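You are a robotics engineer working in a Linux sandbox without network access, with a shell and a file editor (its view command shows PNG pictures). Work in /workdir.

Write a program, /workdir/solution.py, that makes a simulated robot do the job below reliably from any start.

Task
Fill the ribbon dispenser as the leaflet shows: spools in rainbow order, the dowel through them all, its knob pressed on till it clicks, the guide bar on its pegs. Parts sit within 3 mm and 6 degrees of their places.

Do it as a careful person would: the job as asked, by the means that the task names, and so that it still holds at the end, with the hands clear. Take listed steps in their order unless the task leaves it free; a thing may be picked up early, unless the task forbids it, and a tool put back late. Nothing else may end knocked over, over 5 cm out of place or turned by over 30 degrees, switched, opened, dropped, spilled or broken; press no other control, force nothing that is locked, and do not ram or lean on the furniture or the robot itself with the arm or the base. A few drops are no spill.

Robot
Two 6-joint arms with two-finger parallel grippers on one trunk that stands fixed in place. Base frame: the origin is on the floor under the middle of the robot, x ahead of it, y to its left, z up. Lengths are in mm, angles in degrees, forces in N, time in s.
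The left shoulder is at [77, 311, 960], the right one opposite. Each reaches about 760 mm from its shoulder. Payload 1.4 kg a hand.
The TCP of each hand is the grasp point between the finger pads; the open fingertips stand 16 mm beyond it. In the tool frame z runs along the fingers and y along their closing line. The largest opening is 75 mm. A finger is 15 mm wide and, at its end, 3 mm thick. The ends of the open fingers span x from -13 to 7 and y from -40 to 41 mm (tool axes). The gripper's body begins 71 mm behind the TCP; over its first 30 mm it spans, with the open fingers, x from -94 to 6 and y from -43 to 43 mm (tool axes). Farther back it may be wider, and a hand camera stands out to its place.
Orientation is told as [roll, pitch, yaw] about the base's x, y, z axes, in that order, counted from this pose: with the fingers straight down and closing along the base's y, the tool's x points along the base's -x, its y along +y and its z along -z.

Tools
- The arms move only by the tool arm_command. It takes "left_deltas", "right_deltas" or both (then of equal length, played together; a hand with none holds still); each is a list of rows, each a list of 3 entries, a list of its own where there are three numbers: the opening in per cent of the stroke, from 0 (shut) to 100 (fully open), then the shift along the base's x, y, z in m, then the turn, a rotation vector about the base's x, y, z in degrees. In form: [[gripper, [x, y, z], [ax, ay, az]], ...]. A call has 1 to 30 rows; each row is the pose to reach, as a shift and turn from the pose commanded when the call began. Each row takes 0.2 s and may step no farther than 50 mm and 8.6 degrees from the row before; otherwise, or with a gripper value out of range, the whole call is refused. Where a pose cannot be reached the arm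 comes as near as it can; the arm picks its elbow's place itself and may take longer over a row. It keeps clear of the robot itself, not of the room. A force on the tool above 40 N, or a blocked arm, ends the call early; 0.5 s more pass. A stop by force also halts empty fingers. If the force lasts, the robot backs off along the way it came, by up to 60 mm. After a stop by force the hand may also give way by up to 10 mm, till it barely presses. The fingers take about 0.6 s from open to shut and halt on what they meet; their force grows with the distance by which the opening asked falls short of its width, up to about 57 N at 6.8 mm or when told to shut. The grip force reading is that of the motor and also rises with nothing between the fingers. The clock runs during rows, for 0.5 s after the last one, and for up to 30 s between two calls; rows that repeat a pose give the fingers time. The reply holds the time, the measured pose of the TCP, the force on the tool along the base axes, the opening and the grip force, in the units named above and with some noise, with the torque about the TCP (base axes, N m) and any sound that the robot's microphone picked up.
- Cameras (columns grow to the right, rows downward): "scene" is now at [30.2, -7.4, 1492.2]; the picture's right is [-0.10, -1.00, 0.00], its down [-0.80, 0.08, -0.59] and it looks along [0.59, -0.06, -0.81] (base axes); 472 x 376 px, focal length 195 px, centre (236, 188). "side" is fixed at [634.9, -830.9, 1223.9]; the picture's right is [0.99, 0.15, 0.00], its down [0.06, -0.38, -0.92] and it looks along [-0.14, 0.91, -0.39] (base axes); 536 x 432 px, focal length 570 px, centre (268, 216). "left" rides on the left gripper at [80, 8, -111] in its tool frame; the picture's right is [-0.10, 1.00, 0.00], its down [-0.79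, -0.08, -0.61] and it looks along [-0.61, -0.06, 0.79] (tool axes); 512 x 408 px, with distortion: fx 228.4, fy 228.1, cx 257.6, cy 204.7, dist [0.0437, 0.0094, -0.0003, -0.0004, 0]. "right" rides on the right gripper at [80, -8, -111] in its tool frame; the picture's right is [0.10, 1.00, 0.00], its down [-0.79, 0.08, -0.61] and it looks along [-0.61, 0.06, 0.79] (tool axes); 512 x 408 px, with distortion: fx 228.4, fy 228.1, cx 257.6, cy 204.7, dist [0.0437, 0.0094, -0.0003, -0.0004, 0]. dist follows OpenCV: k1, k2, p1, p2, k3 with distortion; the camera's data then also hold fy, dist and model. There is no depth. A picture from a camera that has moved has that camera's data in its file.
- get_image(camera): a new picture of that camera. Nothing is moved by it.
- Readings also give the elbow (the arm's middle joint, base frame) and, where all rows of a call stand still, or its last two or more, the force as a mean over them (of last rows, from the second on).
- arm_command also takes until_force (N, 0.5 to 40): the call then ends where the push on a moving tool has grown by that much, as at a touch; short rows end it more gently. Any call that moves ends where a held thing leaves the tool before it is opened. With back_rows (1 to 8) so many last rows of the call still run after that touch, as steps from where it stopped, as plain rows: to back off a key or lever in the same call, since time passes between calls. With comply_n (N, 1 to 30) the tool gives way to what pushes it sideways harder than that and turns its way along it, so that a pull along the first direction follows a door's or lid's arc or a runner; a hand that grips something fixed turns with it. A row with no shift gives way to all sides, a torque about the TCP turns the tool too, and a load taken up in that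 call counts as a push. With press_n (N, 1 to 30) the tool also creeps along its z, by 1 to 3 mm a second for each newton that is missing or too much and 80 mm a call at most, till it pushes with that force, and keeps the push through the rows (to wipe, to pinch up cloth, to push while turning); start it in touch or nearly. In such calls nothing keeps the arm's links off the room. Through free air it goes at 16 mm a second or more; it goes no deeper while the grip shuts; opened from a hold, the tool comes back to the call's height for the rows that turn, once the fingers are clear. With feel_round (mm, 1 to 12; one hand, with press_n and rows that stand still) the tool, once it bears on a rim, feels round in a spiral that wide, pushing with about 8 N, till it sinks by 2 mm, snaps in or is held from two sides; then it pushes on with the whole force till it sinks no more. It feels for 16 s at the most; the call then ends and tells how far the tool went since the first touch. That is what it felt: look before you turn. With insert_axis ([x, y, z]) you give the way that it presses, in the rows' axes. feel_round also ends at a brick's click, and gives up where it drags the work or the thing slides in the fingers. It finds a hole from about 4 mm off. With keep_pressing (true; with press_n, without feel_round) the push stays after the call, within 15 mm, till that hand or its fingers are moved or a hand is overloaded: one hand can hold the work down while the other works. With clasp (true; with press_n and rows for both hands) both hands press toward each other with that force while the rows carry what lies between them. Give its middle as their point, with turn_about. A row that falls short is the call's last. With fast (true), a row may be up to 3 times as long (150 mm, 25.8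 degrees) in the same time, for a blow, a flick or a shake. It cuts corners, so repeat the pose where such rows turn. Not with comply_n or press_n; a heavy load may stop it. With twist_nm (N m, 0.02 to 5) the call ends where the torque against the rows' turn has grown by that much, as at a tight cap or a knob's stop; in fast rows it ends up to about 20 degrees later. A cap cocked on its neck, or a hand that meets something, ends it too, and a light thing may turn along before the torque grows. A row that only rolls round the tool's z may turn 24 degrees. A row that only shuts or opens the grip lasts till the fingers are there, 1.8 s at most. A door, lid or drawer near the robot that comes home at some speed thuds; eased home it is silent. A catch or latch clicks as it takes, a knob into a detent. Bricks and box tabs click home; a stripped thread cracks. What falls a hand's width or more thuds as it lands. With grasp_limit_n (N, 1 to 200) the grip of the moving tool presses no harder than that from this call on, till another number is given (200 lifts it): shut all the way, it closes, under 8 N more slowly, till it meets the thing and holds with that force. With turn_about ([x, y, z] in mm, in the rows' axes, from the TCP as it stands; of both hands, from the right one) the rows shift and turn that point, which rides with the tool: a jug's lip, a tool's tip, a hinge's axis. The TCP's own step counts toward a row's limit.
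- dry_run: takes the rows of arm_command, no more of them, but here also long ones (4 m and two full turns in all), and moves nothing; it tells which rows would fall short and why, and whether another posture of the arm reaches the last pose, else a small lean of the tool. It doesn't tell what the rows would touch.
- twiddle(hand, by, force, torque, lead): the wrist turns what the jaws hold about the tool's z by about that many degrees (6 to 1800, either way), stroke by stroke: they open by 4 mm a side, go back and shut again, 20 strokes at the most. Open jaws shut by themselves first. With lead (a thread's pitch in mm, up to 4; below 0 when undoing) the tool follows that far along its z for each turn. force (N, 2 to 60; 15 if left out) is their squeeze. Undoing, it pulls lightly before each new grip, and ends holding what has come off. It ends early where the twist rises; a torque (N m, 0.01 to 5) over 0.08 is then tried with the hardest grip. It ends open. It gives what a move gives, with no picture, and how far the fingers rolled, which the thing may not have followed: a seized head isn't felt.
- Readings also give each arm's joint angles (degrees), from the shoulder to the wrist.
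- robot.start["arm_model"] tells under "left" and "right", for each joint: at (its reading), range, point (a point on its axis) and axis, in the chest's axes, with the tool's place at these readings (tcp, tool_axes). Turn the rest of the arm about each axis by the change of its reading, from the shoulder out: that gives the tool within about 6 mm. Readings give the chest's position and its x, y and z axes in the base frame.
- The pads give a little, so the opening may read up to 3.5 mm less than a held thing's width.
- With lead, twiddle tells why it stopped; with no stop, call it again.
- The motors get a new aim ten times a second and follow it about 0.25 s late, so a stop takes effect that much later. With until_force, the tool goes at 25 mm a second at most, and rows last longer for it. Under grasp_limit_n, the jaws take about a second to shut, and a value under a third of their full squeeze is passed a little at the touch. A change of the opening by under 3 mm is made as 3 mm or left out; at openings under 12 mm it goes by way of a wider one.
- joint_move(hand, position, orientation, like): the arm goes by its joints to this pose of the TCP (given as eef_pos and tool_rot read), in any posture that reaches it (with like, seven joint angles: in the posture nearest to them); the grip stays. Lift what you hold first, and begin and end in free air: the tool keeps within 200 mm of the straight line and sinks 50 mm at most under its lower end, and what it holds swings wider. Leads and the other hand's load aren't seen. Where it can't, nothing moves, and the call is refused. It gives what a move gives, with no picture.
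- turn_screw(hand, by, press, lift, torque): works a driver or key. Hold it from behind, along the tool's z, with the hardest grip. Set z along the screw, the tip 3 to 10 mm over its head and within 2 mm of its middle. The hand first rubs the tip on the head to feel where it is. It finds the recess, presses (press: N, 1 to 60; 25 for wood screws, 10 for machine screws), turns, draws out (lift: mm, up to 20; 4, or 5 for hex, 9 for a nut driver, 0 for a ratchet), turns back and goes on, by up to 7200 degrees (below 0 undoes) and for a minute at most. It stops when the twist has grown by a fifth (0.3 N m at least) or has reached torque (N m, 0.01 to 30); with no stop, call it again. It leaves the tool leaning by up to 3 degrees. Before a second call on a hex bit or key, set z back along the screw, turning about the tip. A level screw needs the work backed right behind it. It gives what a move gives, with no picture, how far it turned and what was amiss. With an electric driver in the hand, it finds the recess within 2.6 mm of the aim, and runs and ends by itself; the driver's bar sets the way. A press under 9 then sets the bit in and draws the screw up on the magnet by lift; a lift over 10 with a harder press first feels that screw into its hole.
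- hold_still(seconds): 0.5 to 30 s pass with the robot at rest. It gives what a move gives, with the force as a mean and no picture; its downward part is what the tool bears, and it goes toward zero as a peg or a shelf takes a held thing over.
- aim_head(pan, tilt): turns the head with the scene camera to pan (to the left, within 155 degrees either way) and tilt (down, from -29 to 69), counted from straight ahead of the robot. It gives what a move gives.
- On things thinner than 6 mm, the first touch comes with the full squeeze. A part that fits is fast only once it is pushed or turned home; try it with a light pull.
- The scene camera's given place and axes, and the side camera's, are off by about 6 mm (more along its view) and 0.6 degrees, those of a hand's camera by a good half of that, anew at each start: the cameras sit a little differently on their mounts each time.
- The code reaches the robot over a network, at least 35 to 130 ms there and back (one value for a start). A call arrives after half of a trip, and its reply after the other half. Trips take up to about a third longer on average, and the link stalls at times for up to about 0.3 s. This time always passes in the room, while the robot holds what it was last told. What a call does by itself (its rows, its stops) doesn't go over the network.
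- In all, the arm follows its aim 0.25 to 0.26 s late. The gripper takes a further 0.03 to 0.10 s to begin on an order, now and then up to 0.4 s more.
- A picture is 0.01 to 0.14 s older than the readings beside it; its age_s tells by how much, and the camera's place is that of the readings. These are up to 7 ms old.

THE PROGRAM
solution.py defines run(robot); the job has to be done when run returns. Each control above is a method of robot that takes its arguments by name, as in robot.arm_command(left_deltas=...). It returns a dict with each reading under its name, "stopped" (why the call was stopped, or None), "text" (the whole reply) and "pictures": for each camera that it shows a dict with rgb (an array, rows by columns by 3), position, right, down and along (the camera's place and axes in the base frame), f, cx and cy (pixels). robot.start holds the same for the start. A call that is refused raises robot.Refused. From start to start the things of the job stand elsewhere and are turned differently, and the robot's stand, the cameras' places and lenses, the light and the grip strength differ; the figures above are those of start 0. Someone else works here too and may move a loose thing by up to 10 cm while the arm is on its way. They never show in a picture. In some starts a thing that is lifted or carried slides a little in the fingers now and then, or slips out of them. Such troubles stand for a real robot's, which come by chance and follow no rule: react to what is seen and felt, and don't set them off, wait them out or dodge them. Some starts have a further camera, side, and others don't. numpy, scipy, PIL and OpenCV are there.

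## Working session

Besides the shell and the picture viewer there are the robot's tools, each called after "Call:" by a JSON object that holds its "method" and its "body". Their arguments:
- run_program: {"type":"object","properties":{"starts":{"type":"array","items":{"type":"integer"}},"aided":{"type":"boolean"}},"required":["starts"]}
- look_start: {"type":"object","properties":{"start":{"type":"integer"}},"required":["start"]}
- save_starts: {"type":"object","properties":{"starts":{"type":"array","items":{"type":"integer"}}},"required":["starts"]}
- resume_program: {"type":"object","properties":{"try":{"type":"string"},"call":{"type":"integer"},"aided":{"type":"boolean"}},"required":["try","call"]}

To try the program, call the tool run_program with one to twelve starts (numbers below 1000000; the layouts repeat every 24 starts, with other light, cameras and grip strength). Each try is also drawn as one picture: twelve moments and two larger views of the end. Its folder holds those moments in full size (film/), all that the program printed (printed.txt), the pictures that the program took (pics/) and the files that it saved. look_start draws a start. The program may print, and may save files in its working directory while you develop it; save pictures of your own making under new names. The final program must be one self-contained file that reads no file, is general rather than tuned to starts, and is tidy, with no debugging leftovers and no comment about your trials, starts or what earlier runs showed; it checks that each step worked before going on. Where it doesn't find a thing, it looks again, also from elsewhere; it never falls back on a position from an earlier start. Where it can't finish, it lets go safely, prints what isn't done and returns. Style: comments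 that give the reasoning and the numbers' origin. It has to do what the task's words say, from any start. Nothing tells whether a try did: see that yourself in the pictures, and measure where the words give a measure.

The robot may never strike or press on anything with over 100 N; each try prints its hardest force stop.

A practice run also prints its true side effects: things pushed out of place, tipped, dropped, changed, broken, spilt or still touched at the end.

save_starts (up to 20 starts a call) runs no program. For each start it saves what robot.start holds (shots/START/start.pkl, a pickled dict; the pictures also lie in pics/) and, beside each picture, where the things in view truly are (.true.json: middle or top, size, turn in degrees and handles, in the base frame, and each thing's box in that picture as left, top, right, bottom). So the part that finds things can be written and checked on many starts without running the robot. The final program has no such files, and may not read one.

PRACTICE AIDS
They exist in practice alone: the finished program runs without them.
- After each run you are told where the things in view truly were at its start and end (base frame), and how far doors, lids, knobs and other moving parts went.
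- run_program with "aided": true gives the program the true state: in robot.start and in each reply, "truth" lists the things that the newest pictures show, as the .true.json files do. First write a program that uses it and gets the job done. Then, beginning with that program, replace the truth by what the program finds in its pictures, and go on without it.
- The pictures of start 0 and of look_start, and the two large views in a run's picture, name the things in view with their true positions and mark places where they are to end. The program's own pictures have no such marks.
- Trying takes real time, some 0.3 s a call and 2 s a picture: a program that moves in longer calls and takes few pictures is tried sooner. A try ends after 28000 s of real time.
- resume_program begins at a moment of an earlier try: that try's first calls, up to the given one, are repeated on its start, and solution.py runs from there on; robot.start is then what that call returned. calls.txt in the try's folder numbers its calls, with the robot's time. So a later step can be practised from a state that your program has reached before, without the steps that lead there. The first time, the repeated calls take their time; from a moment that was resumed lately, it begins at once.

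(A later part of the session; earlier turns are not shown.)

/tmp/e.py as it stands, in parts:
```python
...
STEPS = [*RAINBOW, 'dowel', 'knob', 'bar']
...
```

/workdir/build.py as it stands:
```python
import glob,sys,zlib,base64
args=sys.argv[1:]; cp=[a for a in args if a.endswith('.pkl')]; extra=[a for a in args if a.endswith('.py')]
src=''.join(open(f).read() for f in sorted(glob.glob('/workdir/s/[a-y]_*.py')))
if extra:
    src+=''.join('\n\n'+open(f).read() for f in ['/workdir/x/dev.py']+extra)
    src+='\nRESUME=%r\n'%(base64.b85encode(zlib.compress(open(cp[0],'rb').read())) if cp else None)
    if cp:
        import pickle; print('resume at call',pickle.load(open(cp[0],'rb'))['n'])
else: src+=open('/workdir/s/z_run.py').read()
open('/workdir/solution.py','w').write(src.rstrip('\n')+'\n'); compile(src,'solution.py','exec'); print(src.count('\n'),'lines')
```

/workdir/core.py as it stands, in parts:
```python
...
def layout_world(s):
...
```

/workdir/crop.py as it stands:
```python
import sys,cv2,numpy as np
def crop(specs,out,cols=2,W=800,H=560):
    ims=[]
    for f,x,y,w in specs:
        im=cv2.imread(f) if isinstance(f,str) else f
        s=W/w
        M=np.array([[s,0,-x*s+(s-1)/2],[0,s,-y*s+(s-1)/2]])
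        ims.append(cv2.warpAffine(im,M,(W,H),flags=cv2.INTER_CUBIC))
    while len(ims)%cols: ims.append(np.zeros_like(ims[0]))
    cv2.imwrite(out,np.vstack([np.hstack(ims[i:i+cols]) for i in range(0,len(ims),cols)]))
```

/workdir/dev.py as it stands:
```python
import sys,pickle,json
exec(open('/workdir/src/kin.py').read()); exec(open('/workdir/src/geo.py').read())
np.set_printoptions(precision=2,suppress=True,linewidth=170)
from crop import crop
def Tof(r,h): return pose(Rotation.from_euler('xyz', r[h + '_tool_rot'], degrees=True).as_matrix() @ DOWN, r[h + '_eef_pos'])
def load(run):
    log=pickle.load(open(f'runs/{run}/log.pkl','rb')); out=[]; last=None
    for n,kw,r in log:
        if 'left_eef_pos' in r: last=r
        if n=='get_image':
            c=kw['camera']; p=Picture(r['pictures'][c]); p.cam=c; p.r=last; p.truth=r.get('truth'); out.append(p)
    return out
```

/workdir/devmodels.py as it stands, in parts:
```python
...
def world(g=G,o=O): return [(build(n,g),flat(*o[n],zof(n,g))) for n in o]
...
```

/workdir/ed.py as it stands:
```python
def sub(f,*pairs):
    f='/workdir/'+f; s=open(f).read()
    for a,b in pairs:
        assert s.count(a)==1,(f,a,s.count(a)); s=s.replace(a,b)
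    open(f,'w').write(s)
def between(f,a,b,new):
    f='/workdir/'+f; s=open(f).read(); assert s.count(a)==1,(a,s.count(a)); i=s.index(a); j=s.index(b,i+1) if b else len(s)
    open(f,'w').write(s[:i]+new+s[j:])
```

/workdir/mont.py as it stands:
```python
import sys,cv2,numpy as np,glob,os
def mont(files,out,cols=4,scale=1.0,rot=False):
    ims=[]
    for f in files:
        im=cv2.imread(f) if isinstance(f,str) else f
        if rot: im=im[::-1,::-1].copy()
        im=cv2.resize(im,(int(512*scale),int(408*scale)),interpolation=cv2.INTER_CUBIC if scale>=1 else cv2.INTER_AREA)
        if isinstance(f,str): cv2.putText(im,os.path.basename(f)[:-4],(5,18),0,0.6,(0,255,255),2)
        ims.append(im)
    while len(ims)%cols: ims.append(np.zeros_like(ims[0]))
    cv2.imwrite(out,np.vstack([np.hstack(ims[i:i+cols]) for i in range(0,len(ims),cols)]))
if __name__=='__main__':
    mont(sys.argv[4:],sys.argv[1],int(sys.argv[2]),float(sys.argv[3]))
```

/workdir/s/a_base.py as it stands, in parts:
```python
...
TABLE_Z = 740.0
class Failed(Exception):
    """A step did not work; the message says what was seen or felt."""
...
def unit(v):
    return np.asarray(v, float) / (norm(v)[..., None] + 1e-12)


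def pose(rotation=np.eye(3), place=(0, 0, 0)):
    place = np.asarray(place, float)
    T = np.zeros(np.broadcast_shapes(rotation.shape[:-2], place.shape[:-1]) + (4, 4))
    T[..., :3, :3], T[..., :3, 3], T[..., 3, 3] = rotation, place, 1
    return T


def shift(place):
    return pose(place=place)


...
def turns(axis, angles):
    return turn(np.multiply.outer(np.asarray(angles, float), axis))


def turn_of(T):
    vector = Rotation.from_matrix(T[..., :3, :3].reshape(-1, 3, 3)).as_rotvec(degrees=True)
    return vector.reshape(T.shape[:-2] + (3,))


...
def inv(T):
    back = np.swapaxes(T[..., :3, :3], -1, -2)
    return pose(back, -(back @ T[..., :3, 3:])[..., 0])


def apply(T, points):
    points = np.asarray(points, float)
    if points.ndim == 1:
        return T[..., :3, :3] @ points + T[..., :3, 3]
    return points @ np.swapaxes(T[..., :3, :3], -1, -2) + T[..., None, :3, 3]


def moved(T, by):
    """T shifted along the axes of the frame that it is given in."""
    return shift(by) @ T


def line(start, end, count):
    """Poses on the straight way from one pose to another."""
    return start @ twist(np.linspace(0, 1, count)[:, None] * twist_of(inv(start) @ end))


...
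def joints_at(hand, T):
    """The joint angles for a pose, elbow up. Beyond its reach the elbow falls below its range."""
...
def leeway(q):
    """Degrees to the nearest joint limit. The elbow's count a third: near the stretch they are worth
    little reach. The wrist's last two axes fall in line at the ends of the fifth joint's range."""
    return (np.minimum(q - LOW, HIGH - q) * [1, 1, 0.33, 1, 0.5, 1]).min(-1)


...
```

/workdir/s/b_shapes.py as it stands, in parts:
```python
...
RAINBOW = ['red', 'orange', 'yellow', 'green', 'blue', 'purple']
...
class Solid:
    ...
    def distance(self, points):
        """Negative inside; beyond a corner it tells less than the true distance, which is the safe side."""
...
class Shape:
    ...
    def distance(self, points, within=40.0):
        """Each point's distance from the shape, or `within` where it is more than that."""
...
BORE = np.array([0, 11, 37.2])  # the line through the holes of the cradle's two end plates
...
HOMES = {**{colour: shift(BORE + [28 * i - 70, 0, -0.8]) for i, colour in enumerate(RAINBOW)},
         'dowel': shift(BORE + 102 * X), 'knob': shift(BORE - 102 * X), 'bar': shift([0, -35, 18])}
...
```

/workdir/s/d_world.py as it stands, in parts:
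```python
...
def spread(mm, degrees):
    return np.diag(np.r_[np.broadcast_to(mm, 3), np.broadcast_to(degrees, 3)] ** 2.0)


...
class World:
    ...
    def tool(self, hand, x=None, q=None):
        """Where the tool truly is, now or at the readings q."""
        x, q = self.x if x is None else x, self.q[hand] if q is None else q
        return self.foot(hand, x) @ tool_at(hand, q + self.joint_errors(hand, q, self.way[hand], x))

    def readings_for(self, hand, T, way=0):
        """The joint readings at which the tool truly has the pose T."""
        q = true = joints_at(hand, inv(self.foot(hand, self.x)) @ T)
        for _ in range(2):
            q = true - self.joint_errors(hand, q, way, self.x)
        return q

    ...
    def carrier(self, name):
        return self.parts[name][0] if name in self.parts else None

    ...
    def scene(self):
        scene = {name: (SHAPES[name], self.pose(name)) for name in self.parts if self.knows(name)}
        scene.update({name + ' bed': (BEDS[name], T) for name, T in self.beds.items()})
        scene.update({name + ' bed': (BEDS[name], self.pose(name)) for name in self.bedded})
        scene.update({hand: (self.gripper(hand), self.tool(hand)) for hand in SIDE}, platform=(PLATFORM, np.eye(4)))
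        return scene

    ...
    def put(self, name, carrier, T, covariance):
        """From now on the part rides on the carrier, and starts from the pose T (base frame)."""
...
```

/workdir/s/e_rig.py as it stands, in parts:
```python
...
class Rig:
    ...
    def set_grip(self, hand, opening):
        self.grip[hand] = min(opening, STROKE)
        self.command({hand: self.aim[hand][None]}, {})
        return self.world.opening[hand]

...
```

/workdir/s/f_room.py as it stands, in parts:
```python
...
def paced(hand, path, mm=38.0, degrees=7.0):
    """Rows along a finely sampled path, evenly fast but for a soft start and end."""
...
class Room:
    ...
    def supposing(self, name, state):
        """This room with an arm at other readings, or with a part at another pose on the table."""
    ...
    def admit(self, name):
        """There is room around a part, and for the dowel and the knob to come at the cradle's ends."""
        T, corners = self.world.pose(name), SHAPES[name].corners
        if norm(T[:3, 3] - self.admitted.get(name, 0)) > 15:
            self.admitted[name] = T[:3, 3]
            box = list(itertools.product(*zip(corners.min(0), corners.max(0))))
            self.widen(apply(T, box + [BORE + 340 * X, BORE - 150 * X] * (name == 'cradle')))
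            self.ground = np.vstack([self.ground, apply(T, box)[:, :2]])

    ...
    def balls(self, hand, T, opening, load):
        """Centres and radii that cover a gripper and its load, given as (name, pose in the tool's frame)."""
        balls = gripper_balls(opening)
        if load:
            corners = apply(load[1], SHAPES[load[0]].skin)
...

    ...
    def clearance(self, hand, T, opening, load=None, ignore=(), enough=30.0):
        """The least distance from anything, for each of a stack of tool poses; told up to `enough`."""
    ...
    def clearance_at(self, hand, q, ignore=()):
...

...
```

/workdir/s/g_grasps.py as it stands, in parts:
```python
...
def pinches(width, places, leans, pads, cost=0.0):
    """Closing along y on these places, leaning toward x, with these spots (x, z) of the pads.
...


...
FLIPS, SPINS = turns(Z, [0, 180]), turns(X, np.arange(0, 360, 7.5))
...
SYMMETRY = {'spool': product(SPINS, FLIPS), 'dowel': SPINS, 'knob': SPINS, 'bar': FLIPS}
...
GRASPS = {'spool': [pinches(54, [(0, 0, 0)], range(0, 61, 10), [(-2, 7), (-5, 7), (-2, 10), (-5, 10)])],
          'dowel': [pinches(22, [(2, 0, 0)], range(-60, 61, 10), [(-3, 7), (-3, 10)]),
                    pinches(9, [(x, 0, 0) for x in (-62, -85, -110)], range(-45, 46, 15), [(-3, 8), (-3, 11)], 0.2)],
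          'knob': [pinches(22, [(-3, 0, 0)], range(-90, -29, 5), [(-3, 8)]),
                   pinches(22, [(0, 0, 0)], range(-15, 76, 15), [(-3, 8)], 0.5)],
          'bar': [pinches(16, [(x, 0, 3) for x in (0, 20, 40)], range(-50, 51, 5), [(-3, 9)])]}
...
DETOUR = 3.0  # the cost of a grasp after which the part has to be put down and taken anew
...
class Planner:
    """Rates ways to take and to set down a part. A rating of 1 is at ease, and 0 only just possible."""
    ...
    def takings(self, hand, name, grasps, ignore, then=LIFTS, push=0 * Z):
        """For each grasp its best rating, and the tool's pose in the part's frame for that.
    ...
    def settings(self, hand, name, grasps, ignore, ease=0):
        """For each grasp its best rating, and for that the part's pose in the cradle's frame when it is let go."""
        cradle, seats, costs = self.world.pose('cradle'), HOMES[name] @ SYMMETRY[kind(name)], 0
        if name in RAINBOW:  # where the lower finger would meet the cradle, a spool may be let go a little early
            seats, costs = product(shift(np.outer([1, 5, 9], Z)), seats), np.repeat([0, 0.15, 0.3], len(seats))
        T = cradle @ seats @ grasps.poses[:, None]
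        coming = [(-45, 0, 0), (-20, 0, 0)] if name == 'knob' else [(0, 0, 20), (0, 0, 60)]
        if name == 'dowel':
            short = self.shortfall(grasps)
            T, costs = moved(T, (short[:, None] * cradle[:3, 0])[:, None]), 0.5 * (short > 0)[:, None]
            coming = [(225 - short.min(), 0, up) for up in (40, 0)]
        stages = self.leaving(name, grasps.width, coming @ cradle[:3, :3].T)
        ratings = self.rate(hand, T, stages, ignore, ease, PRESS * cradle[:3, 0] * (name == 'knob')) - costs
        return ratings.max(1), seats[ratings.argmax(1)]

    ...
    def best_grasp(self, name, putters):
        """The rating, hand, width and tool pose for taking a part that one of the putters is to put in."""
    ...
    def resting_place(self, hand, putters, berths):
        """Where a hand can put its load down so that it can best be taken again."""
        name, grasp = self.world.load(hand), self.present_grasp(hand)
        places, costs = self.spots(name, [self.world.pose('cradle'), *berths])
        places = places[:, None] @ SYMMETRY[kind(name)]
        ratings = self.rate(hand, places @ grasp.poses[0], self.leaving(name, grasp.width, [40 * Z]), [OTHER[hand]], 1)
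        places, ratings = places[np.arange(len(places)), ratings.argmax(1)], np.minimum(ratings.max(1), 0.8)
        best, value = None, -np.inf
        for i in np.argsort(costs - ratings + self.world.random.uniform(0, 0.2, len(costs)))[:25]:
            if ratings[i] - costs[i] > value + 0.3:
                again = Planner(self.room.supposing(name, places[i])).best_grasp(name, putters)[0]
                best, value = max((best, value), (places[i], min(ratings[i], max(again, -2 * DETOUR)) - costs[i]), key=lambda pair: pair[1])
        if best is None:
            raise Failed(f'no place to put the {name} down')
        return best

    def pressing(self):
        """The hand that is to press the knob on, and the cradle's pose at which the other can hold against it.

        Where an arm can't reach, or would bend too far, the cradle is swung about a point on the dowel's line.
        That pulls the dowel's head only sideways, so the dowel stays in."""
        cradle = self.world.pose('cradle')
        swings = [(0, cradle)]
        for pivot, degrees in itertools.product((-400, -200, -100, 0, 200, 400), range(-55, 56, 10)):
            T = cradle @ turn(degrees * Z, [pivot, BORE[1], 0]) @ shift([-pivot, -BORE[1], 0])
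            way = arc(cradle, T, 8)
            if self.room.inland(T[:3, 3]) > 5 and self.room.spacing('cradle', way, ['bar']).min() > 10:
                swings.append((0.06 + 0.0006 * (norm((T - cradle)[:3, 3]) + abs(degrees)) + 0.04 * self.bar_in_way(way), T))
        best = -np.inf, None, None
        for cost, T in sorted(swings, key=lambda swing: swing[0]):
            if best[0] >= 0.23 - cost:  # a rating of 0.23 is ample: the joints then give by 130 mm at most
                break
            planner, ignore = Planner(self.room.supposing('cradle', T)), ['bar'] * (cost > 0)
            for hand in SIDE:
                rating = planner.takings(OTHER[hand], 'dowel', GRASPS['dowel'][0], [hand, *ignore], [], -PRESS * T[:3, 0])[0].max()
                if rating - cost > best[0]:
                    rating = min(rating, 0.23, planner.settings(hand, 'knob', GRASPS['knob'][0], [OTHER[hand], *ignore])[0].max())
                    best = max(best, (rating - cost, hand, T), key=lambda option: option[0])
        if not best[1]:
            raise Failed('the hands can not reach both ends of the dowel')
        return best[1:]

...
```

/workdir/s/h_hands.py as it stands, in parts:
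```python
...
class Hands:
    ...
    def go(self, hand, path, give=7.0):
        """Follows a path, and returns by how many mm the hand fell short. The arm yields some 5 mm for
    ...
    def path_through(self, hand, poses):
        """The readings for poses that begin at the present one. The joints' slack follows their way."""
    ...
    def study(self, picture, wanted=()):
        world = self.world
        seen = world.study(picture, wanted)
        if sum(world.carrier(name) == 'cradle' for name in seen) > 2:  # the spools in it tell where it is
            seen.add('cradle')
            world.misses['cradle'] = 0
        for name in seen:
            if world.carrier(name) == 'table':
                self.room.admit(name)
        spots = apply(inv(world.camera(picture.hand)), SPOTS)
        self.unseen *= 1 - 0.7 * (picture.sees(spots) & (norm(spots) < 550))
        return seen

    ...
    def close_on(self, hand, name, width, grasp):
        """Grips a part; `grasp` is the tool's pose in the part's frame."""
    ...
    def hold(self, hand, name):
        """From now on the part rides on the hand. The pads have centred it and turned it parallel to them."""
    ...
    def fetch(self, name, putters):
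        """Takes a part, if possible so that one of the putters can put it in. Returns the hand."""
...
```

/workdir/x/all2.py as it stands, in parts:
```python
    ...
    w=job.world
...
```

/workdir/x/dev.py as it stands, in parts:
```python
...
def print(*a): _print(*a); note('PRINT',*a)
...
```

```bash
cat /tmp/f1.txt /tmp/f2.txt; ls -la /tmp/fake*.txt | tail -30
```

```text
--- layout 0
dowel [1.2 0. ]
knob [0. 0.] [ 0. -0.  0. -0.  0.  0.]
bar [2. 0.] [ 0. -0.  0. -0.  0.  0.]
sim 463s real 61s calls 226
--- layout 2
yellow: no grasp for the yellow
yellow: no grasp for the yellow
yellow: no grasp for the yellow
yellow: no grasp for the yellow
yellow: no grasp for the yellow
yellow: no grasp for the yellow
yellow: no grasp for the yellow
yellow: no grasp for the yellow
Traceback (most recent call last):
  File "/workdir/fake.py", line 54, in <module>
    try: experiment(job,robot)
         ~~~~~~~~~~^^^^^^^^^^^
  File "<string>", line 5, in experiment
  File "/workdir/s/i_job.py", line 389, in fit
    self.persist(name, lambda: step(name), lambda: self.in_place(name))
    ~~~~~~~~~~~~^^^^^^^^^^^^^^^^^^^^^^^^^^^^^^^^^^^^^^^^^^^^^^^^^^^^^^^
  File "/workdir/s/i_job.py", line 385, in persist
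    raise Failed(f'{what}: given up')
core.Failed: yellow: given up

sim 84s real 20s calls 43
--- layout 4
dowel [1.2 0. ]
Traceback (most recent call last):
  File "/workdir/fake.py", line 54, in <module>
    try: experiment(job,robot)
         ~~~~~~~~~~^^^^^^^^^^^
  File "<string>", line 8, in experiment
  File "/workdir/s/i_job.py", line 389, in fit
    self.persist(name, lambda: step(name), lambda: self.in_place(name))
    ~~~~~~~~~~~~^^^^^^^^^^^^^^^^^^^^^^^^^^^^^^^^^^^^^^^^^^^^^^^^^^^^^^^
  File "/workdir/s/i_job.py", line 381, in persist
    step()
    ~~~~^^
  File "/workdir/s/i_job.py", line 389, in <lambda>
    self.persist(name, lambda: step(name), lambda: self.in_place(name))
                               ~~~~^^^^^^
  File "/workdir/s/i_job.py", line 296, in press_knob
    hand, place = self.planner.pressing()
                  ~~~~~~~~~~~~~~~~~~~~~^^
  File "/workdir/s/g_grasps.py", line 174, in pressing
    planner, ignore = Planner(self.room.supposing('cradle', T)), ['bar'] * (cost > 0)
                                                                 ~~~~~~~~^~~~~~~~~~~~
TypeError: can't multiply sequence by non-int of type 'numpy.bool'

sim 358s real 56s calls 177
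--- layout 18
dowel [1.2 0. ]
Traceback (most recent call last):
  File "/workdir/fake.py", line 54, in <module>
    try: experiment(job,robot)
         ~~~~~~~~~~^^^^^^^^^^^
  File "<string>", line 8, in experiment
  File "/workdir/s/i_job.py", line 389, in fit
    self.persist(name, lambda: step(name), lambda: self.in_place(name))
    ~~~~~~~~~~~~^^^^^^^^^^^^^^^^^^^^^^^^^^^^^^^^^^^^^^^^^^^^^^^^^^^^^^^
  File "/workdir/s/i_job.py", line 381, in persist
    step()
    ~~~~^^
  File "/workdir/s/i_job.py", line 389, in <lambda>
    self.persist(name, lambda: step(name), lambda: self.in_place(name))
                               ~~~~^^^^^^
  File "/workdir/s/i_job.py", line 296, in press_knob
    hand, place = self.planner.pressing()
                  ~~~~~~~~~~~~~~~~~~~~~^^
  File "/workdir/s/g_grasps.py", line 174, in pressing
    planner, ignore = Planner(self.room.supposing('cradle', T)), ['bar'] * (cost > 0)
                                                                 ~~~~~~~~^~~~~~~~~~~~
TypeError: can't multiply sequence by non-int of type 'numpy.bool'

sim 324s real 39s calls 162
-rw-r--r-- 1 agent agent 12967 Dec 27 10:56 /tmp/fake0.txt
-rw-r--r-- 1 agent agent 18828 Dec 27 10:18 /tmp/fake1.txt
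-rw-r--r-- 1 agent agent 11656 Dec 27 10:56 /tmp/fake18.txt
-rw-r--r-- 1 agent agent  4619 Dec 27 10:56 /tmp/fake2.txt
-rw-r--r-- 1 agent agent 18922 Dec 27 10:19 /tmp/fake3.txt
-rw-r--r-- 1 agent agent 12436 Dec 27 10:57 /tmp/fake4.txt
-rw-r--r-- 1 agent agent 18830 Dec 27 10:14 /tmp/fake5.txt
-rw-r--r-- 1 agent agent 13320 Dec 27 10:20 /tmp/fake8.txt
-rw-r--r-- 1 agent agent 18827 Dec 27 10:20 /tmp/fake9.txt
```

```bash
cd /workdir && export OMP_NUM_THREADS=1; P=$(pgrep -f "fake.py 18"); kill -INT $P; sleep 2; tail -32 /tmp/f2.txt | cut -c1-200; kill $P 2>/dev/null
sed -i "s/\['bar'\] \* (cost > 0)/['bar'] if cost else []/" s/g_grasps.py
cat > /tmp/q.py <<'E'
from core import *
w,room=layout_world(2); P=Planner(room)
for n in ('red','orange'): w.put(n,'cradle',w.pose('cradle')@HOMES[n],spread(1,1))
for n in RAINBOW: print(n,w.pose(n)[:3,3],w.pose(n)[:3,0])
g=GRASPS['spool'][0]; T=(w.pose('yellow')@SYMMETRY['spool']@g.poses[:,None]).reshape(-1,4,4); q=joints_at('left',T); ok=(leeway(q)>-3)&(T[:,2,2]<0.3); T=T[ok]; q=q[ok]
c=np.min([room.clearance('left',T@shift(-b*Z),60,None,['right'],6) for b in (0,20,50)],0); l=np.min([leeway(joints_at('left',T@shift(-b*Z))) for b in (0,20,50)]+[leeway(joints_at('left',moved(T,45*Z)))],0)
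for i in np.argsort(-np.minimum(c,l))[:8]: print('gap %.1f lee %.1f'%(c[i],l[i]),q[i].round(),T[i,:3,2])
for i in np.argsort(-np.minimum(c+10,l))[:4]: print('gap %.1f lee %.1f'%(c[i],l[i]),q[i].round(),T[i,:3,2])
E
python3 - < /tmp/q.py
```

```text
    step()
    ~~~~^^
  File "/workdir/s/i_job.py", line 389, in <lambda>
    self.persist(name, lambda: step(name), lambda: self.in_place(name))
                               ~~~~^^^^^^
  File "/workdir/s/i_job.py", line 301, in press_knob
    other, seat = OTHER[hand], self.seat_for(self.pick(name, [hand]))
                                             ~~~~~~~~~^^^^^^^^^^^^^^
  File "/workdir/s/i_job.py", line 51, in pick
    self.set_down(hand, putters)
    ~~~~~~~~~~~~~^^^^^^^^^^^^^^^
  File "<string>", line 5, in g
  File "/workdir/s/h_hands.py", line 297, in set_down
    place = self.planner.resting_place(hand, putters, berths)
  File "/workdir/s/g_grasps.py", line 152, in resting_place
    again = Planner(self.room.supposing(name, places[i])).best_grasp(name, putters)[0]
            ~~~~~~~~~~~~~~~~~~~~~~~~~~~~~~~~~~~~~~~~~~~~~~~~~~~~~~~~^^^^^^^^^^^^^^^
  File "/workdir/s/g_grasps.py", line 119, in best_grasp
    ratings = np.maximum(ratings, np.minimum(takings, self.settings(hand, name, grasps, [OTHER[hand]])[0]))
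                                                      ~~~~~~~~~~~~~^^^^^^^^^^^^^^^^^^^^^^^^^^^^^^^^^^^
  File "/workdir/s/g_grasps.py", line 97, in settings
    ratings = self.rate(hand, T, stages, ignore, ease, PRESS * cradle[:3, 0] * (name == 'knob')) - costs
              ~~~~~~~~~^^^^^^^^^^^^^^^^^^^^^^^^^^^^^^^^^^^^^^^^^^^^^^^^^^^^^^^^^^^^^^^^^^^^^^^^^
  File "/workdir/s/g_grasps.py", line 63, in rate
    gap = self.room.clearance(hand, poses, min(opening, STROKE), None, (*touched, *ignore), 6.0)
  File "/workdir/s/f_room.py", line 99, in clearance
    low, high = (centres - radii[:, None]).min(1) - enough, (centres + radii[:, None]).max(1) + enough
                                                            ~~~~~~~~~~~~~~~~~~~~~~~~~~~~~~^^^
    def _amax(a, axis=None, out=None, keepdims=False,
    
KeyboardInterrupt
red [312.88 403.53 776.4 ] [ 0.87 -0.5   0.  ]
orange [337.13 389.53 776.4 ] [ 0.87 -0.5   0.  ]
yellow [116. 464. 774.] [-0.5   0.87  0.  ]
green [539. 245. 774.] [-0.55  0.83  0.  ]
blue [ 89. 511. 774.] [-0.5   0.87  0.  ]
purple [599. 155. 774.] [-0.55  0.83  0.  ]
gap 3.0 lee 18.7 [-93.  43. 118.  56.  73.  21.] [ 0.32 -0.56 -0.77]
gap 3.0 lee 15.0 [-94.  32. 130.  43.  71.  19.] [ 0.35 -0.38 -0.86]
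gap 3.0 lee 18.0 [-96.  42. 120.  53.  69.  15.] [ 0.41 -0.51 -0.76]
gap 3.0 lee 17.5 [-98.  42. 122.  52.  65.   8.] [ 0.49 -0.46 -0.74]
gap 3.0 lee 18.5 [-93.  43. 119.  55.  73.  21.] [ 0.32 -0.56 -0.77]
gap 3.0 lee 17.3 [-98.  42. 122.  51.  65.   8.] [ 0.49 -0.46 -0.74]
gap 3.0 lee 17.9 [-96.  42. 121.  53.  69.  15.] [ 0.41 -0.51 -0.76]
gap 3.0 lee 16.9 [-101.   42.  124.   51.   61.    1.] [ 0.57 -0.41 -0.71]
gap 3.0 lee 17.9 [-96.  42. 121.  53.  69.  15.] [ 0.41 -0.51 -0.76]
gap 3.0 lee 16.9 [-101.   42.  124.   51.   61.    1.] [ 0.57 -0.41 -0.71]
gap 3.0 lee 17.3 [-98.  42. 122.  51.  65.   8.] [ 0.49 -0.46 -0.74]
gap 3.0 lee 15.0 [-94.  32. 130.  43.  71.  19.] [ 0.35 -0.38 -0.86]
```

```bash
cd /workdir && export OMP_NUM_THREADS=1 && cat >> core.py <<'E'
def full(s,done=7):
    w,room=layout_world(s)
    for n in w.parts: room.admit(n)
    for n in STEPS[:done]: w.put(n,'cradle',w.pose('cradle')@HOMES[n],spread(.5,.5))
    return w,room
E
cat > /tmp/q.py <<'E'
from core import *
np.set_printoptions(precision=1)
g=GRASPS['knob'][0]
for s in (8,9,10,0,14,15,5,19,21,20,13):
    w,room=full(s); P=Planner(room)
    t=P.takings('left','knob',g,['right'])[0].reshape(-1,2).T; k=P.settings('left','knob',g,['right'])[0].reshape(-1,2).T
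    f=lambda a:' '.join('%3d'%(100*x) if x>-9 else '  .' for x in a)
    print(s,'take',f(t[0]),'|',f(t[1]));print(s,'set ',f(k[0]),'|',f(k[1]),w.pose('cradle')[:2,3],'%.0f'%turn_of(w.pose('cradle'))[2])
E
python3 - < /tmp/q.py
```

```text
8 take  66  66  66  65  64  63  62  61  59  57   .   .   . |  66  66  66  65  64  63  62  61  59  57   .   .   .
8 set    .   .   .   .   .   .   .   .   .   .   .   .  -7 |   .   .   .   .   .   .   .   .   .   .   .  40  38 [569.  48.] -86
9 take  66  66  66  65  64  63  62  61  59  57   .   .   . |  66  66  66  65  64  63  62  61  59  57   .   .   .
9 set    .   .   .   .   .   .   .   .  32  33  32  20  -8 |   .   .   .   .   .   .   .   .   .   .   .   .  12 [563.  98.] -61
10 take  66  66  66  65  64  63  62  61  59  57   .   .   . |  66  56  64  65  64  63  62  61  59  57   .   .   .
10 set    .   .   .   .   .   .   .   .  37  35  31  21  -8 |   .   .   .   .   .   .   .   .   .   .  -4   1  -3 [553.  22.] -63
0 take  40  66  66  65  64  63  62  61  -3   .   .   .   . |  40   .   .  65  64  63  62  61  59  57   .   .   .
0 set    .   .   .   .   .   .   .   .  -4  18  30  21  -7 |   .   .   .   .   .   .   .   .   .  38  38  38  36 [554.  48.] -107
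14 take  66  66  66  65  64  63  62  61  45   .   .   .   . |  66  66  66  65  64  63  62  61  59  57   .   .   .
14 set    .   .   .   .   .   .   .   .  31  35  34  24  -6 |   .   .   .   .   .   .   .   .   .   .   .   .   . [511.  68.] -57
15 take  66  66  66  65  64  63  62  61   .   .   .   .   . |  66  66  66  65  64  63  62  61  59  57   .   .   .
15 set    .   .   .   .   .   .   .   .  32  34  33  23  -6 |   .   .   .   .   .   .   .   .   .  -7   .   .   . [527. 137.] -53
5 take  66  66  66  65  64  63  62  61  59  53   .   .   . |  66  66  66  65  64  63  62  61  59  57   .   .   .
5 set    .   .   .   .   .   .   .   .  33  32  32  22  -7 |   .   .   .   .   .   .   .   .   .  42  41  41  39 [520. 144.] -63
19 take  66  66  66  65  64  63  62  61  59  57   .   .   . |  66  66  66  65  64  63  62  61  59  57   .   .   .
19 set    .   .   .   .   .   .   .   .   .  31  31  22  -5 |   .   .   .   .   .   .   .   . -12  41  40  40  38 [530. 143.] -89
21 take  66  66  66  65  64  63  62  61   .   .   .   .   . |  66  66  66  65  64  63  62  61  59  57   .   .   .
21 set    .   .   .   .   .   .   .   .  31  31  31  22  -6 |   .   .   .   .   .   .   .   .   .  41  40  40  38 [537.  79.] -89
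20 take  66  66  66  65  64  63  62  61  59   .   .   .   . |  66  66  66  65  64  63  62  61  59  57   .   .   .
20 set    .   .   .   .   .   .   .   .  33  33  32  22  -6 |   .   .   .   .   .   .   .   .   .  40  34  41  31 [480.  73.] -70
13 take  66  66  66  65  64  63  62  61  59  57   .   .   . |  66  66  66  65  64  63  62  61  59  57   .   .   .
13 set    .   .   .   .   .   .   0  33  31  31  30  21  -7 |   .   .   .   .   .   .   .  46  43  41  40  40  38 [540.  52.] -82
```

```bash
cd /workdir && export OMP_NUM_THREADS=1 && cat > /tmp/q.py <<'E'
from core import *
np.set_printoptions(precision=0)
g=GRASPS['knob'][0]; w,room=full(8)
for gi in (18,19):
    T=w.pose('cradle')@HOMES['knob']@SPINS@g.poses[gi]; q=joints_at('left',T); c=room.clearance('left',T,22,None,['knob','right'],30); c2=room.clearance('left',T@shift(-45*Z),27,None,['knob','right'],30)
    print('grasp',gi)
    for i in range(0,48):
        if T[i,2,2]<0.1: print(i,'z',(T[i,:3,2]*100),q[i],'lee %.0f'%leeway(q[i]),'gap %.0f %.0f'%(c[i],c2[i]))
E
python3 - < /tmp/q.py
```

```text
grasp 18
0 z [  5. -71. -71.] [  6.  63.  58.  49.  46. -76.] lee 14 gap -10 -16
1 z [ 14. -70. -70.] [  6.  56.  73.  34.  47. -76.] lee 19 gap -7 -11
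2 z [ 23. -69. -68.] [  7.  51.  85.  20.  49. -76.] lee 23 gap -5 -7
3 z [ 32. -69. -65.] [  7.  48.  95.   6.  50. -76.] lee 24 gap -4 -3
4 z [ 40. -68. -61.] [  8.  46. 103.  -7.  52. -77.] lee 24 gap -2 -0
5 z [ 48. -68. -56.] [  8.  45. 110. -20.  53. -78.] lee 21 gap -1 2
6 z [ 55. -67. -50.] [  9.  46. 115. -33.  54. -79.] lee 20 gap -1 4
7 z [ 61. -67. -43.] [  9.  48. 120. -47.  56. -80.] lee 18 gap -0 4
8 z [ 66. -66. -35.] [  9.  52. 122. -59.  57. -82.] lee 17 gap -0 4
9 z [ 70. -66. -27.] [ 10.  57. 123. -71.  58. -84.] lee 17 gap -1 3
10 z [ 73. -66. -18.] [ 10.  63. 122. -83.  59. -86.] lee 5 gap -7 -1
11 z [ 75. -66.  -9.] [ 10.  69. 120. -93.  59. -88.] lee -5 gap -16 -17
12 z [ 75. -66.  -0.] [  10.   75.  116. -101.   59.  -90.] lee -13 gap -31 -30
13 z [ 75. -66.   9.] [  10.   81.  111. -108.   59.  -92.] lee -20 gap -35 -34
35 z [-65. -75.   9.] [   4.  107. -213.  158.   37.  -92.] lee -75 gap -100 -142
36 z [-66. -75.   0.] [   4.  104. -206.  152.   37.  -90.] lee -73 gap -92 -132
37 z [-65. -75.  -9.] [   4.  102. -197.  145.   37.  -88.] lee -70 gap -83 -121
38 z [-63. -75. -18.] [   4.  100. -185.  139.   38.  -87.] lee -66 gap -71 -107
39 z [-60. -75. -27.] [   4.   98. -170.  133.   38.  -85.] lee -61 gap -59 -92
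40 z [-56. -75. -35.] [   4.   95. -153.  126.   38.  -84.] lee -56 gap -45 -76
41 z [-51. -74. -43.] [   4.   93. -133.  120.   39.  -82.] lee -49 gap -31 -59
42 z [-45. -74. -50.] [   4.   92. -111.  113.   40.  -81.] lee -42 gap -26 -51
43 z [-38. -74. -56.] [  4.  90. -87. 106.  40. -80.] lee -34 gap -24 -45
44 z [-30. -73. -61.] [  5.  88. -62. 100.  41. -79.] lee -26 gap -21 -39
45 z [-22. -72. -65.] [  5.  87. -34.  93.  42. -78.] lee -17 gap -18 -32
46 z [-13. -72. -68.] [  5.  86.  -6.  86.  43. -77.] lee -7 gap -15 -27
47 z [ -4. -71. -70.] [  6.  75.  35.  68.  45. -76.] lee 6 gap -12 -21
grasp 19
0 z [  5. -71. -71.] [-1. 70. 58. 48. 45. 95.] lee 14 gap -2 -8
1 z [ 14. -70. -70.] [-1. 65. 70. 35. 46. 95.] lee 18 gap 1 -3
2 z [ 23. -69. -68.] [-0. 61. 79. 22. 46. 95.] lee 21 gap 3 2
3 z [ 32. -69. -65.] [-0. 58. 87.  9. 46. 95.] lee 22 gap 3 7
4 z [ 40. -68. -61.] [-0. 57. 93. -3. 47. 94.] lee 22 gap 3 11
5 z [ 48. -68. -56.] [ -0.  56.  99. -16.  47.  94.] lee 23 gap 3 12
6 z [ 55. -67. -50.] [ -0.  57. 103. -28.  48.  94.] lee 23 gap 3 10
7 z [ 61. -67. -43.] [ -0.  58. 106. -40.  48.  93.] lee 23 gap 2 4
8 z [ 66. -66. -35.] [  0.  61. 108. -51.  49.  93.] lee 22 gap -1 0
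9 z [ 70. -66. -27.] [  0.  64. 109. -62.  49.  92.] lee 22 gap -7 -9
10 z [ 73. -66. -18.] [  0.  68. 109. -72.  49.  91.] lee 16 gap -13 -14
11 z [ 75. -66.  -9.] [  0.  72. 107. -82.  49.  91.] lee 6 gap -11 -16
12 z [ 75. -66.  -0.] [  0.  76. 104. -91.  49.  90.] lee -3 gap -11 -17
13 z [ 75. -66.   9.] [  0.  81. 100. -98.  49.  89.] lee -10 gap -16 -20
35 z [-65. -75.   9.] [  -1.  108. -150.  157.   42.   89.] lee -69 gap -97 -139
36 z [-66. -75.   0.] [  -1.  106. -145.  151.   42.   90.] lee -63 gap -92 -133
37 z [-65. -75.  -9.] [  -1.  104. -138.  144.   42.   91.] lee -56 gap -86 -125
38 z [-63. -75. -18.] [  -1.  102. -129.  138.   42.   91.] lee -50 gap -79 -115
39 z [-60. -75. -27.] [  -1.  100. -117.  132.   42.   92.] lee -44 gap -72 -105
40 z [-56. -75. -35.] [  -1.   99. -104.  126.   42.   92.] lee -40 gap -63 -94
41 z [-51. -74. -43.] [ -1.  97. -89. 120.  43.  93.] lee -35 gap -54 -82
42 z [-45. -74. -50.] [ -1.  96. -72. 113.  43.  93.] lee -29 gap -45 -70
43 z [-38. -74. -56.] [ -1.  95. -54. 107.  43.  94.] lee -23 gap -36 -57
44 z [-30. -73. -61.] [ -1.  94. -34. 100.  44.  94.] lee -17 gap -26 -44
45 z [-22. -72. -65.] [ -1.  93. -13.  93.  44.  94.] lee -10 gap -17 -32
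46 z [-13. -72. -68.] [-1. 92.  8. 86. 44. 94.] lee -3 gap -8 -19
47 z [ -4. -71. -70.] [-1. 78. 43. 64. 45. 95.] lee 9 gap -4 -13
```

```bash
cd /workdir && export OMP_NUM_THREADS=1 && cat >> core.py <<'E'
def culprit(room,hand,T,opening,ignore=()):
    w=room.world; c,r=room.balls(hand,T[None],opening,None); c=c[0]
    g={n:(sh.distance(apply(inv(P),c),80)-r).min() for n,(sh,P) in w.scene().items() if n not in (hand,*ignore)}
    g['table']=(c[:,2]-r-TABLE_Z).min(); g['walls']=(-(c@room.walls[:,:3].T+room.walls[:,3]).max(-1)-r+20).min()
    return ' '.join('%s %.0f'%(n,v) for n,v in sorted(g.items(),key=lambda a:a[1])[:3])
E
cat > /tmp/q.py <<'E'
from core import *
g=GRASPS['knob'][0]; w,room=full(8); C=w.pose('cradle')
for gi,sp in ((18,5),(18,7),(19,1),(19,3),(19,5)):
    T=C@HOMES['knob']@SPINS[sp]@g.poses[gi]
    print(gi,sp,[culprit(room,'left',moved(T,C[:3,:3]@by),22,['knob','right']) for by in ((0,0,0),(-20,0,0),(-45,0,0),(-40,0,25))])
E
python3 - < /tmp/q.py
```

```text
18 5 ['walls -1 cradle 5 dowel 7', 'walls -14 yellow bed 11 dowel 13', 'walls -30 blue bed 10 orange bed 12', 'walls -15 yellow bed 20 blue bed 24']
18 7 ['walls -0 cradle 5 yellow bed 7', 'walls -13 yellow bed 6 blue bed 6', 'walls -29 blue bed 5 orange bed 8', 'walls -14 yellow bed 15 blue bed 15']
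19 1 ['walls 1 cradle 4 dowel 7', 'walls -12 dowel 12 yellow bed 14', 'walls -28 table 25 yellow bed 26', 'walls -14 yellow bed 23 dowel 32']
19 3 ['cradle 4 walls 6 dowel 7', 'walls -6 yellow bed 10 blue bed 10', 'walls -22 table 17 yellow bed 24', 'walls -8 yellow bed 23 dowel 32']
19 5 ['cradle 4 dowel 7 table 9', 'walls -0 yellow bed 5 blue bed 5', 'walls -16 table 9 orange bed 16', 'walls -2 yellow bed 15 blue bed 15']
```

```bash
cd /workdir && export OMP_NUM_THREADS=1; cat > /tmp/e.py <<'E'
from ed import *
sub('s/f_room.py',("[BORE + 340 * X, BORE - 150 * X] * (name == 'cradle')","[(340, 11, 37), (200, 50, 37), (-230, 50, 37)] * (name == 'cradle')"))
sub('s/g_grasps.py',("coming = [(-45, 0, 0), (-20, 0, 0)] if","coming = [(-40, 0, 25), (-26, 0, 0)] if"),
("pinches(22, [(-3, 0, 0)], range(-90, -29, 5), [(-3, 8)])","pinches(22, [(-3, 0, 0)], [*range(-90, -50, 10), *np.arange(-52.5, -29, 2.5)], [(-3, 8)])"))
between('s/g_grasps.py',"        best, value = None, -np.inf\n        for i in np.argsort(costs - ratings","    def pressing",'''        best, value, order = None, -np.inf, np.argsort(costs - ratings + self.world.random.uniform(0, 0.15, len(costs)))
        for i in [*order[:6], *self.world.random.permutation(order[ratings[order] > -np.inf])[:14]]:
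            if ratings[i] - costs[i] > value + 0.5:
                again = Planner(self.room.supposing(name, places[i])).best_grasp(name, putters)[0]
                best, value = max((best, value), (places[i], min(ratings[i], max(again, -2 * DETOUR)) - costs[i]), key=lambda pair: pair[1])
        if best is None:
            raise Failed(f'no place to put the {name} down')
        return best

''')
sub('s/h_hands.py',("""            world.misses['cradle'] = 0
""","""            world.misses['cradle'] = 0
        if 'cradle' in seen and world.carrier('dowel') == 'cradle':  # and it tells where the hidden dowel is
            seen.add('dowel')
"""))
E
python3 - < /tmp/e.py; (DONE=7 T=100 python3 fake.py 8,2,16,7 x/all2.py > /tmp/f1.txt 2>&1 & DONE=7 T=100 python3 fake.py 18,6,4,23,17 x/all2.py > /tmp/f2.txt 2>&1; wait; cat /tmp/f1.txt /tmp/f2.txt)
```

```text
--- layout 8
dowel [0. 0.]
knob [0. 0.] [ 0. -0.  0.  0.  0.  0.]
bar [2. 0.] [ 0. -0.  0.  0.  0.  0.]
sim 143s real 13s calls 72
--- layout 2
dowel [0. 0.]
knob [0. 0.] [ -5.   1.   0.   0.   0. -25.]
back: the left hand is at the end of its reach
bar [2. 0.] [-0. -0.  0.  0.  0.  0.]
sim 250s real 22s calls 120
--- layout 16
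dowel [0. 0.]
knob [0. 0.] [-24. -55.   0.   0.   0. -35.]
back: the left hand is at the end of its reach
bar [2. 0.] [-0. -0.  0.  0.  0.  0.]
sim 231s real 34s calls 115
--- layout 7
dowel [0. 0.]
knob [0. 0.] [ 0. -0.  0.  0.  0.  0.]
bar [2. 0.] [ 0. -0.  0.  0.  0.  0.]
sim 144s real 12s calls 70
--- layout 18
dowel [0. 0.]
knob [0. 0.] [-37. -68.   0.   0.   0. -45.]
bar [2. 0.] [-0. -0.  0.  0.  0. -0.]
sim 238s real 29s calls 117
--- layout 6
dowel [0. 0.]
knob [0. 0.] [ -8.   3.   0.   0.   0. -45.]
bar [2. 0.] [-0. -0.  0.  0.  0. -0.]
sim 202s real 24s calls 101
--- layout 4
dowel [0. 0.]
knob [0. 0.] [ -5.   1.   0.   0.   0. -25.]
bar [2. 0.] [-0. -0.  0.  0.  0.  0.]
sim 229s real 27s calls 119
--- layout 23
dowel [0. 0.]
knob [0. 0.] [ -3.   0.   0.  -0.   0. -15.]
bar [2. 0.] [ -3.   0.   0.  -0.   0. -15.]
sim 198s real 19s calls 101
--- layout 17
dowel [0. 0.]
knob [0. 0.] [-24. -55.   0.   0.   0. -35.]
bar [2. 0.] [-0. -0.  0.  0.  0. -0.]
sim 231s real 27s calls 118
```

```bash
cd /workdir && export OMP_NUM_THREADS=1; cat > /tmp/e.py <<'E'
from ed import *
between('s/h_hands.py',"    def take(self, hand","    def fetch(",'''    def get_clear(self, hand, first):
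        """Moves by a short first leg, which frees the hand, and then on by 33 mm: in the same direction
        if there is room and reach for that, else up and aside."""
        world, start = self.world, self.world.tool(hand)
        free = moved(start, first)
        onward = [33 * unit(first), 33 * Z, *(33 * Z + 30 * turns(Z, range(0, 360, 45))[:, :3, 0])]

        def ease(way):
            q = world.readings_for(hand, way[4:])
            return min(self.room.clearance_at(hand, q).min(), leeway(q).min(), 2)

        way = max((np.vstack([line(start, free, 3), line(free, moved(free, by), 8)]) for by in onward), key=ease)
        self.go(hand, paced(hand, self.path_through(hand, way), 12, 4), 9)

    def take(self, hand, name, width, grasp):
        self.close_on(hand, name, width, grasp)
        self.hold(hand, name)
        self.get_clear(hand, 12 * Z)

    def let_go(self, hand, opening):
        self.rig.set_grip(hand, opening)
        self.get_clear(hand, -15 * self.world.tool(hand)[:3, 2])

''')
E
python3 - < /tmp/e.py; (T=200 python3 fake.py 2 x/all2.py > /tmp/f1.txt 2>&1 & DONE=7 T=100 python3 fake.py 16 x/all2.py > /tmp/f2.txt 2>&1; wait; cat /tmp/f1.txt /tmp/f2.txt); python3 build.py x/all2.py
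```

```text
--- layout 2
dowel [1.2 0. ]
knob [0. 0.] [ -5.   1.   0.   0.   0. -25.]
bar [2. 0.] [-0. -0.  0.  0.  0.  0.]
sim 557s real 56s calls 274
--- layout 16
dowel [0. 0.]
knob [0. 0.] [-24. -55.   0.   0.   0. -35.]
bar [2. 0.] [-0. -0.  0.  0.  0.  0.]
sim 234s real 29s calls 119
2310 lines
```

Call:
{"method": "run_program", "body": {"starts": [2,18,8], "aided": true}}

```text
start 2: the program ran to its end; ended at 852 s after 490 calls; force stops 0; side effects: rd rod is still touched; picture: runs/014_start2/film.png
truly, at the start (base frame, mm): dispenser cradle middle [368.0, 359.0, 773.0], turned -30.0 degrees; red satin spool middle [569.0, 200.0, 774.0], turned -146.0 degrees; orange satin spool middle [62.0, 558.0, 774.0], turned -150.0 degrees; yellow satin spool middle [116.0, 464.0, 774.0], turned 30.0 degrees; green satin spool middle [539.0, 245.0, 774.0], turned 34.0 degrees; blue satin spool middle [89.0, 511.0, 774.0], turned -151.0 degrees; purple satin spool middle [599.0, 155.0, 774.0], turned 34.0 degrees; spool dowel middle [588.0, 383.0, 759.0], turned -10.0 degrees; guide bar middle [398.0, 243.0, 750.0], turned -43.0 degrees; end knob middle [125.0, 681.0, 750.0], turned -164.0 degrees; spool holder middle [89.0, 511.0, 749.0], turned -60.0 degrees; spool holder middle [569.0, 200.0, 749.0], turned -56.0 degrees; ribbon dispenser leaflet middle [477.0, 670.0, 873.0], turned -34.0 degrees
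truly, at the end (base frame, mm): dispenser cradle middle [333.0, 383.0, 773.0], turned -25.0 degrees; red satin spool middle [273.0, 422.0, 777.0], turned -115.0 degrees; orange satin spool middle [300.0, 410.0, 777.0], turned -115.0 degrees; yellow satin spool middle [326.0, 398.0, 777.0], turned 65.0 degrees; green satin spool middle [350.0, 387.0, 777.0], turned -115.0 degrees; blue satin spool middle [377.0, 375.0, 777.0], turned 65.0 degrees; purple satin spool middle [402.0, 363.0, 777.0], turned -115.0 degrees; spool dowel middle [520.0, 311.0, 778.0], turned 79.0 degrees; guide bar middle [398.0, 243.0, 750.0], turned -43.0 degrees; end knob middle [125.0, 681.0, 750.0], turned -164.0 degrees; spool holder middle [568.0, 200.0, 749.0], turned -56.0 degrees; dowel rest middle [591.0, 381.0, 751.0], turned -37.0 degrees; grooved post middle [883.0, 100.0, 814.0], turned -34.0 degrees; grooved post middle [854.0, 57.0, 814.0], turned -34.0 degrees; post stand middle [839.0, 35.0, 751.0], turned 56.0 degrees; grooved post middle [825.0, 14.0, 814.0], turned -34.0 degrees
yellow: the left hand was held up 17 mm short
dowel: the tip did not find the hole
dowel: the tip did not find the hole
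dowel: the tip did not find the hole
dowel: the tip did not find the hole
dowel: the tip did not find the hole
dowel: the tip did not find the hole
dowel: the tip did not find the hole
dowel: the tip did not find the hole
Traceback (most recent call last):
  File "solution.py", line 2274, in run
    experiment(job,robot)
    ~~~~~~~~~~^^^^^^^^^^^
  File "solution.py", line 2304, in experiment
    job.fit('dowel'); print('dowel',np.round(job.off_home('dowel'),1)); checkpoint(job,'dowel')
    ~~~~~~~^^^^^^^^^
  File "solution.py", line 2201, in fit
    self.persist(name, lambda: step(name), lambda: self.in_place(name))
    ~~~~~~~~~~~~^^^^^^^^^^^^^^^^^^^^^^^^^^^^^^^^^^^^^^^^^^^^^^^^^^^^^^^
  File "solution.py", line 2197, in persist
    raise Failed(f'{what}: given up')
<run_path>.Failed: dowel: given up

real 1802s, 245 looks, 490 calls

start 18: the program ran to its end; ended at 1281 s after 575 calls; force stops 0; side effects: rd knob is still touched; picture: runs/014_start18/film.png
truly, at the start (base frame, mm): dispenser cradle middle [427.0, 458.0, 773.0], turned -26.0 degrees; red satin spool middle [617.0, 260.0, 774.0], turned -135.0 degrees; orange satin spool middle [109.0, 551.0, 774.0], turned -90.0 degrees; yellow satin spool middle [217.0, 551.0, 774.0], turned 90.0 degrees; green satin spool middle [580.0, 299.0, 774.0], turned 44.0 degrees; blue satin spool middle [163.0, 551.0, 774.0], turned -90.0 degrees; purple satin spool middle [655.0, 222.0, 774.0], turned 44.0 degrees; spool dowel middle [669.0, 424.0, 759.0], turned -7.0 degrees; guide bar middle [261.0, 438.0, 750.0], turned -7.0 degrees; end knob middle [327.0, 576.0, 750.0], turned -27.0 degrees; spool holder middle [163.0, 551.0, 749.0], turned 0.0 degrees; spool holder middle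 [617.0, 260.0, 749.0], turned -46.0 degrees
truly, at the end (base frame, mm): dispenser cradle middle [327.0, 478.0, 775.0], turned -67.0 degrees; red satin spool middle [309.0, 547.0, 779.0], turned -166.0 degrees; orange satin spool middle [321.0, 521.0, 779.0], turned 44.0 degrees; yellow satin spool middle [332.0, 496.0, 779.0], turned 170.0 degrees; green satin spool middle [342.0, 470.0, 778.0], turned -166.0 degrees; blue satin spool middle [354.0, 444.0, 778.0], turned -179.0 degrees; purple satin spool middle [365.0, 417.0, 777.0], turned -169.0 degrees; spool dowel middle [339.0, 479.0, 779.0], turned 22.0 degrees; guide bar middle [493.0, 493.0, 750.0], turned -34.0 degrees; end knob middle [296.0, 581.0, 781.0], turned 17.0 degrees; spool holder middle [163.0, 549.0, 749.0], turned 0.0 degrees; spool holder middle [617.0, 260.0, 749.0], turned -46.0 degrees; dowel rest middle [671.0, 421.0, 751.0], turned -34.0 degrees; ribbon dispenser leaflet middle [606.0, 715.0, 873.0], turned -37.0 degrees
dowel: the left hand is at the end of its reach
dowel: the left hand is at the end of its reach
dowel [1.1 0. ]
knob: the right hand was stopped (row 3 (row 3: the arm would meet the other arm; short by 12.0 mm and 1.0 degrees))
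knob: the knob did not find the tip
knob: the knob lies otherwise than planned
knob: the knob did not find the tip
knob: no click was heard
knob: the left hand was held up 12 mm short
knob: the right hand was held up 25 mm short
knob: no click was heard
Traceback (most recent call last):
  File "solution.py", line 2274, in run
    experiment(job,robot)
    ~~~~~~~~~~^^^^^^^^^^^
  File "solution.py", line 2305, in experiment
    job.fit('knob'); print('knob',np.round(job.off_home('knob'),1),twist_of(inv(job.stood)@w.pose('cradle')).round()); checkpoint(job,'knob')
    ~~~~~~~^^^^^^^^
  File "solution.py", line 2201, in fit
    self.persist(name, lambda: step(name), lambda: self.in_place(name))
    ~~~~~~~~~~~~^^^^^^^^^^^^^^^^^^^^^^^^^^^^^^^^^^^^^^^^^^^^^^^^^^^^^^^
  File "solution.py", line 2197, in persist
    raise Failed(f'{what}: given up')
<run_path>.Failed: knob: given up

real 2511s, 190 looks, 575 calls

start 8: the program ran to its end; ended at 673 s after 254 calls; force stops 0; side effects: rd base is still touched; rd red is still touched; picture: runs/014_start8/film.png
truly, at the start (base frame, mm): dispenser cradle middle [569.0, 48.0, 773.0], turned -86.0 degrees; red satin spool middle [529.0, -179.0, 774.0], turned 173.0 degrees; orange satin spool middle [431.0, 263.0, 774.0], turned -140.0 degrees; yellow satin spool middle [500.0, 180.0, 774.0], turned 40.0 degrees; green satin spool middle [536.0, -125.0, 774.0], turned -7.0 degrees; blue satin spool middle [465.0, 221.0, 774.0], turned -140.0 degrees; purple satin spool middle [522.0, -232.0, 774.0], turned -7.0 degrees; spool dowel middle [745.0, -130.0, 759.0], turned -44.0 degrees; guide bar middle [470.0, 65.0, 750.0], turned -58.0 degrees; end knob middle [374.0, 178.0, 750.0],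 turned -99.0 degrees; spool holder middle [465.0, 221.0, 749.0], turned -50.0 degrees; grooved post middle [577.0, -548.0, 814.0], turned -79.0 degrees; grooved post middle [629.0, -538.0, 814.0], turned -79.0 degrees; spool holder middle [529.0, -179.0, 749.0], turned -97.0 degrees; grooved post middle [680.0, -528.0, 814.0], turned -79.0 degrees; post stand middle [654.0, -533.0, 751.0], turned 11.0 degrees
truly, at the end (base frame, mm): dispenser cradle middle [509.0, -435.0, 1051.0], turned -81.0 degrees; red satin spool middle [513.0, -368.0, 1024.0], turned -48.0 degrees; orange satin spool middle [431.0, 263.0, 774.0], turned -140.0 degrees; yellow satin spool middle [500.0, 180.0, 774.0], turned 40.0 degrees; green satin spool middle [535.0, -125.0, 774.0], turned 173.0 degrees; blue satin spool middle [465.0, 221.0, 774.0], turned -140.0 degrees; purple satin spool middle [522.0, -232.0, 774.0], turned 173.0 degrees; spool dowel middle [745.0, -130.0, 759.0], turned -44.0 degrees; guide bar middle [467.0, 64.0, 750.0], turned -60.0 degrees; end knob middle [374.0, 178.0, 750.0], turned -99.0 degrees; spool holder middle [528.0, -179.0, 749.0], turned -97.0 degrees; grooved post middle [577.0, -548.0, 814.0], turned -79.0 degrees; grooved post middle [629.0, -538.0, 814.0], turned -79.0 degrees; grooved post middle [680.0, -528.0, 814.0], turned -79.0 degrees; dowel rest middle [746.0, -132.0, 751.0], turned -71.0 degrees; grooved post middle [731.0, -518.0, 814.0], turned -79.0 degrees
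red: the right hand was held up 7 mm short
red: the cradle was not seen where it was expected
red: not found: cradle
red: not found: cradle
red: not found: cradle
red: not found: cradle
red: not found: cradle
red: not found: cradle
Traceback (most recent call last):
  File "solution.py", line 2274, in run
    experiment(job,robot)
    ~~~~~~~~~~^^^^^^^^^^^
  File "solution.py", line 2302, in experiment
    for n in RAINBOW: job.fit(n)
                      ~~~~~~~^^^
  File "solution.py", line 2201, in fit
    self.persist(name, lambda: step(name), lambda: self.in_place(name))
    ~~~~~~~~~~~~^^^^^^^^^^^^^^^^^^^^^^^^^^^^^^^^^^^^^^^^^^^^^^^^^^^^^^^
  File "solution.py", line 2197, in persist
    raise Failed(f'{what}: given up')
<run_path>.Failed: red: given up

real 1350s, 109 looks, 254 calls
```

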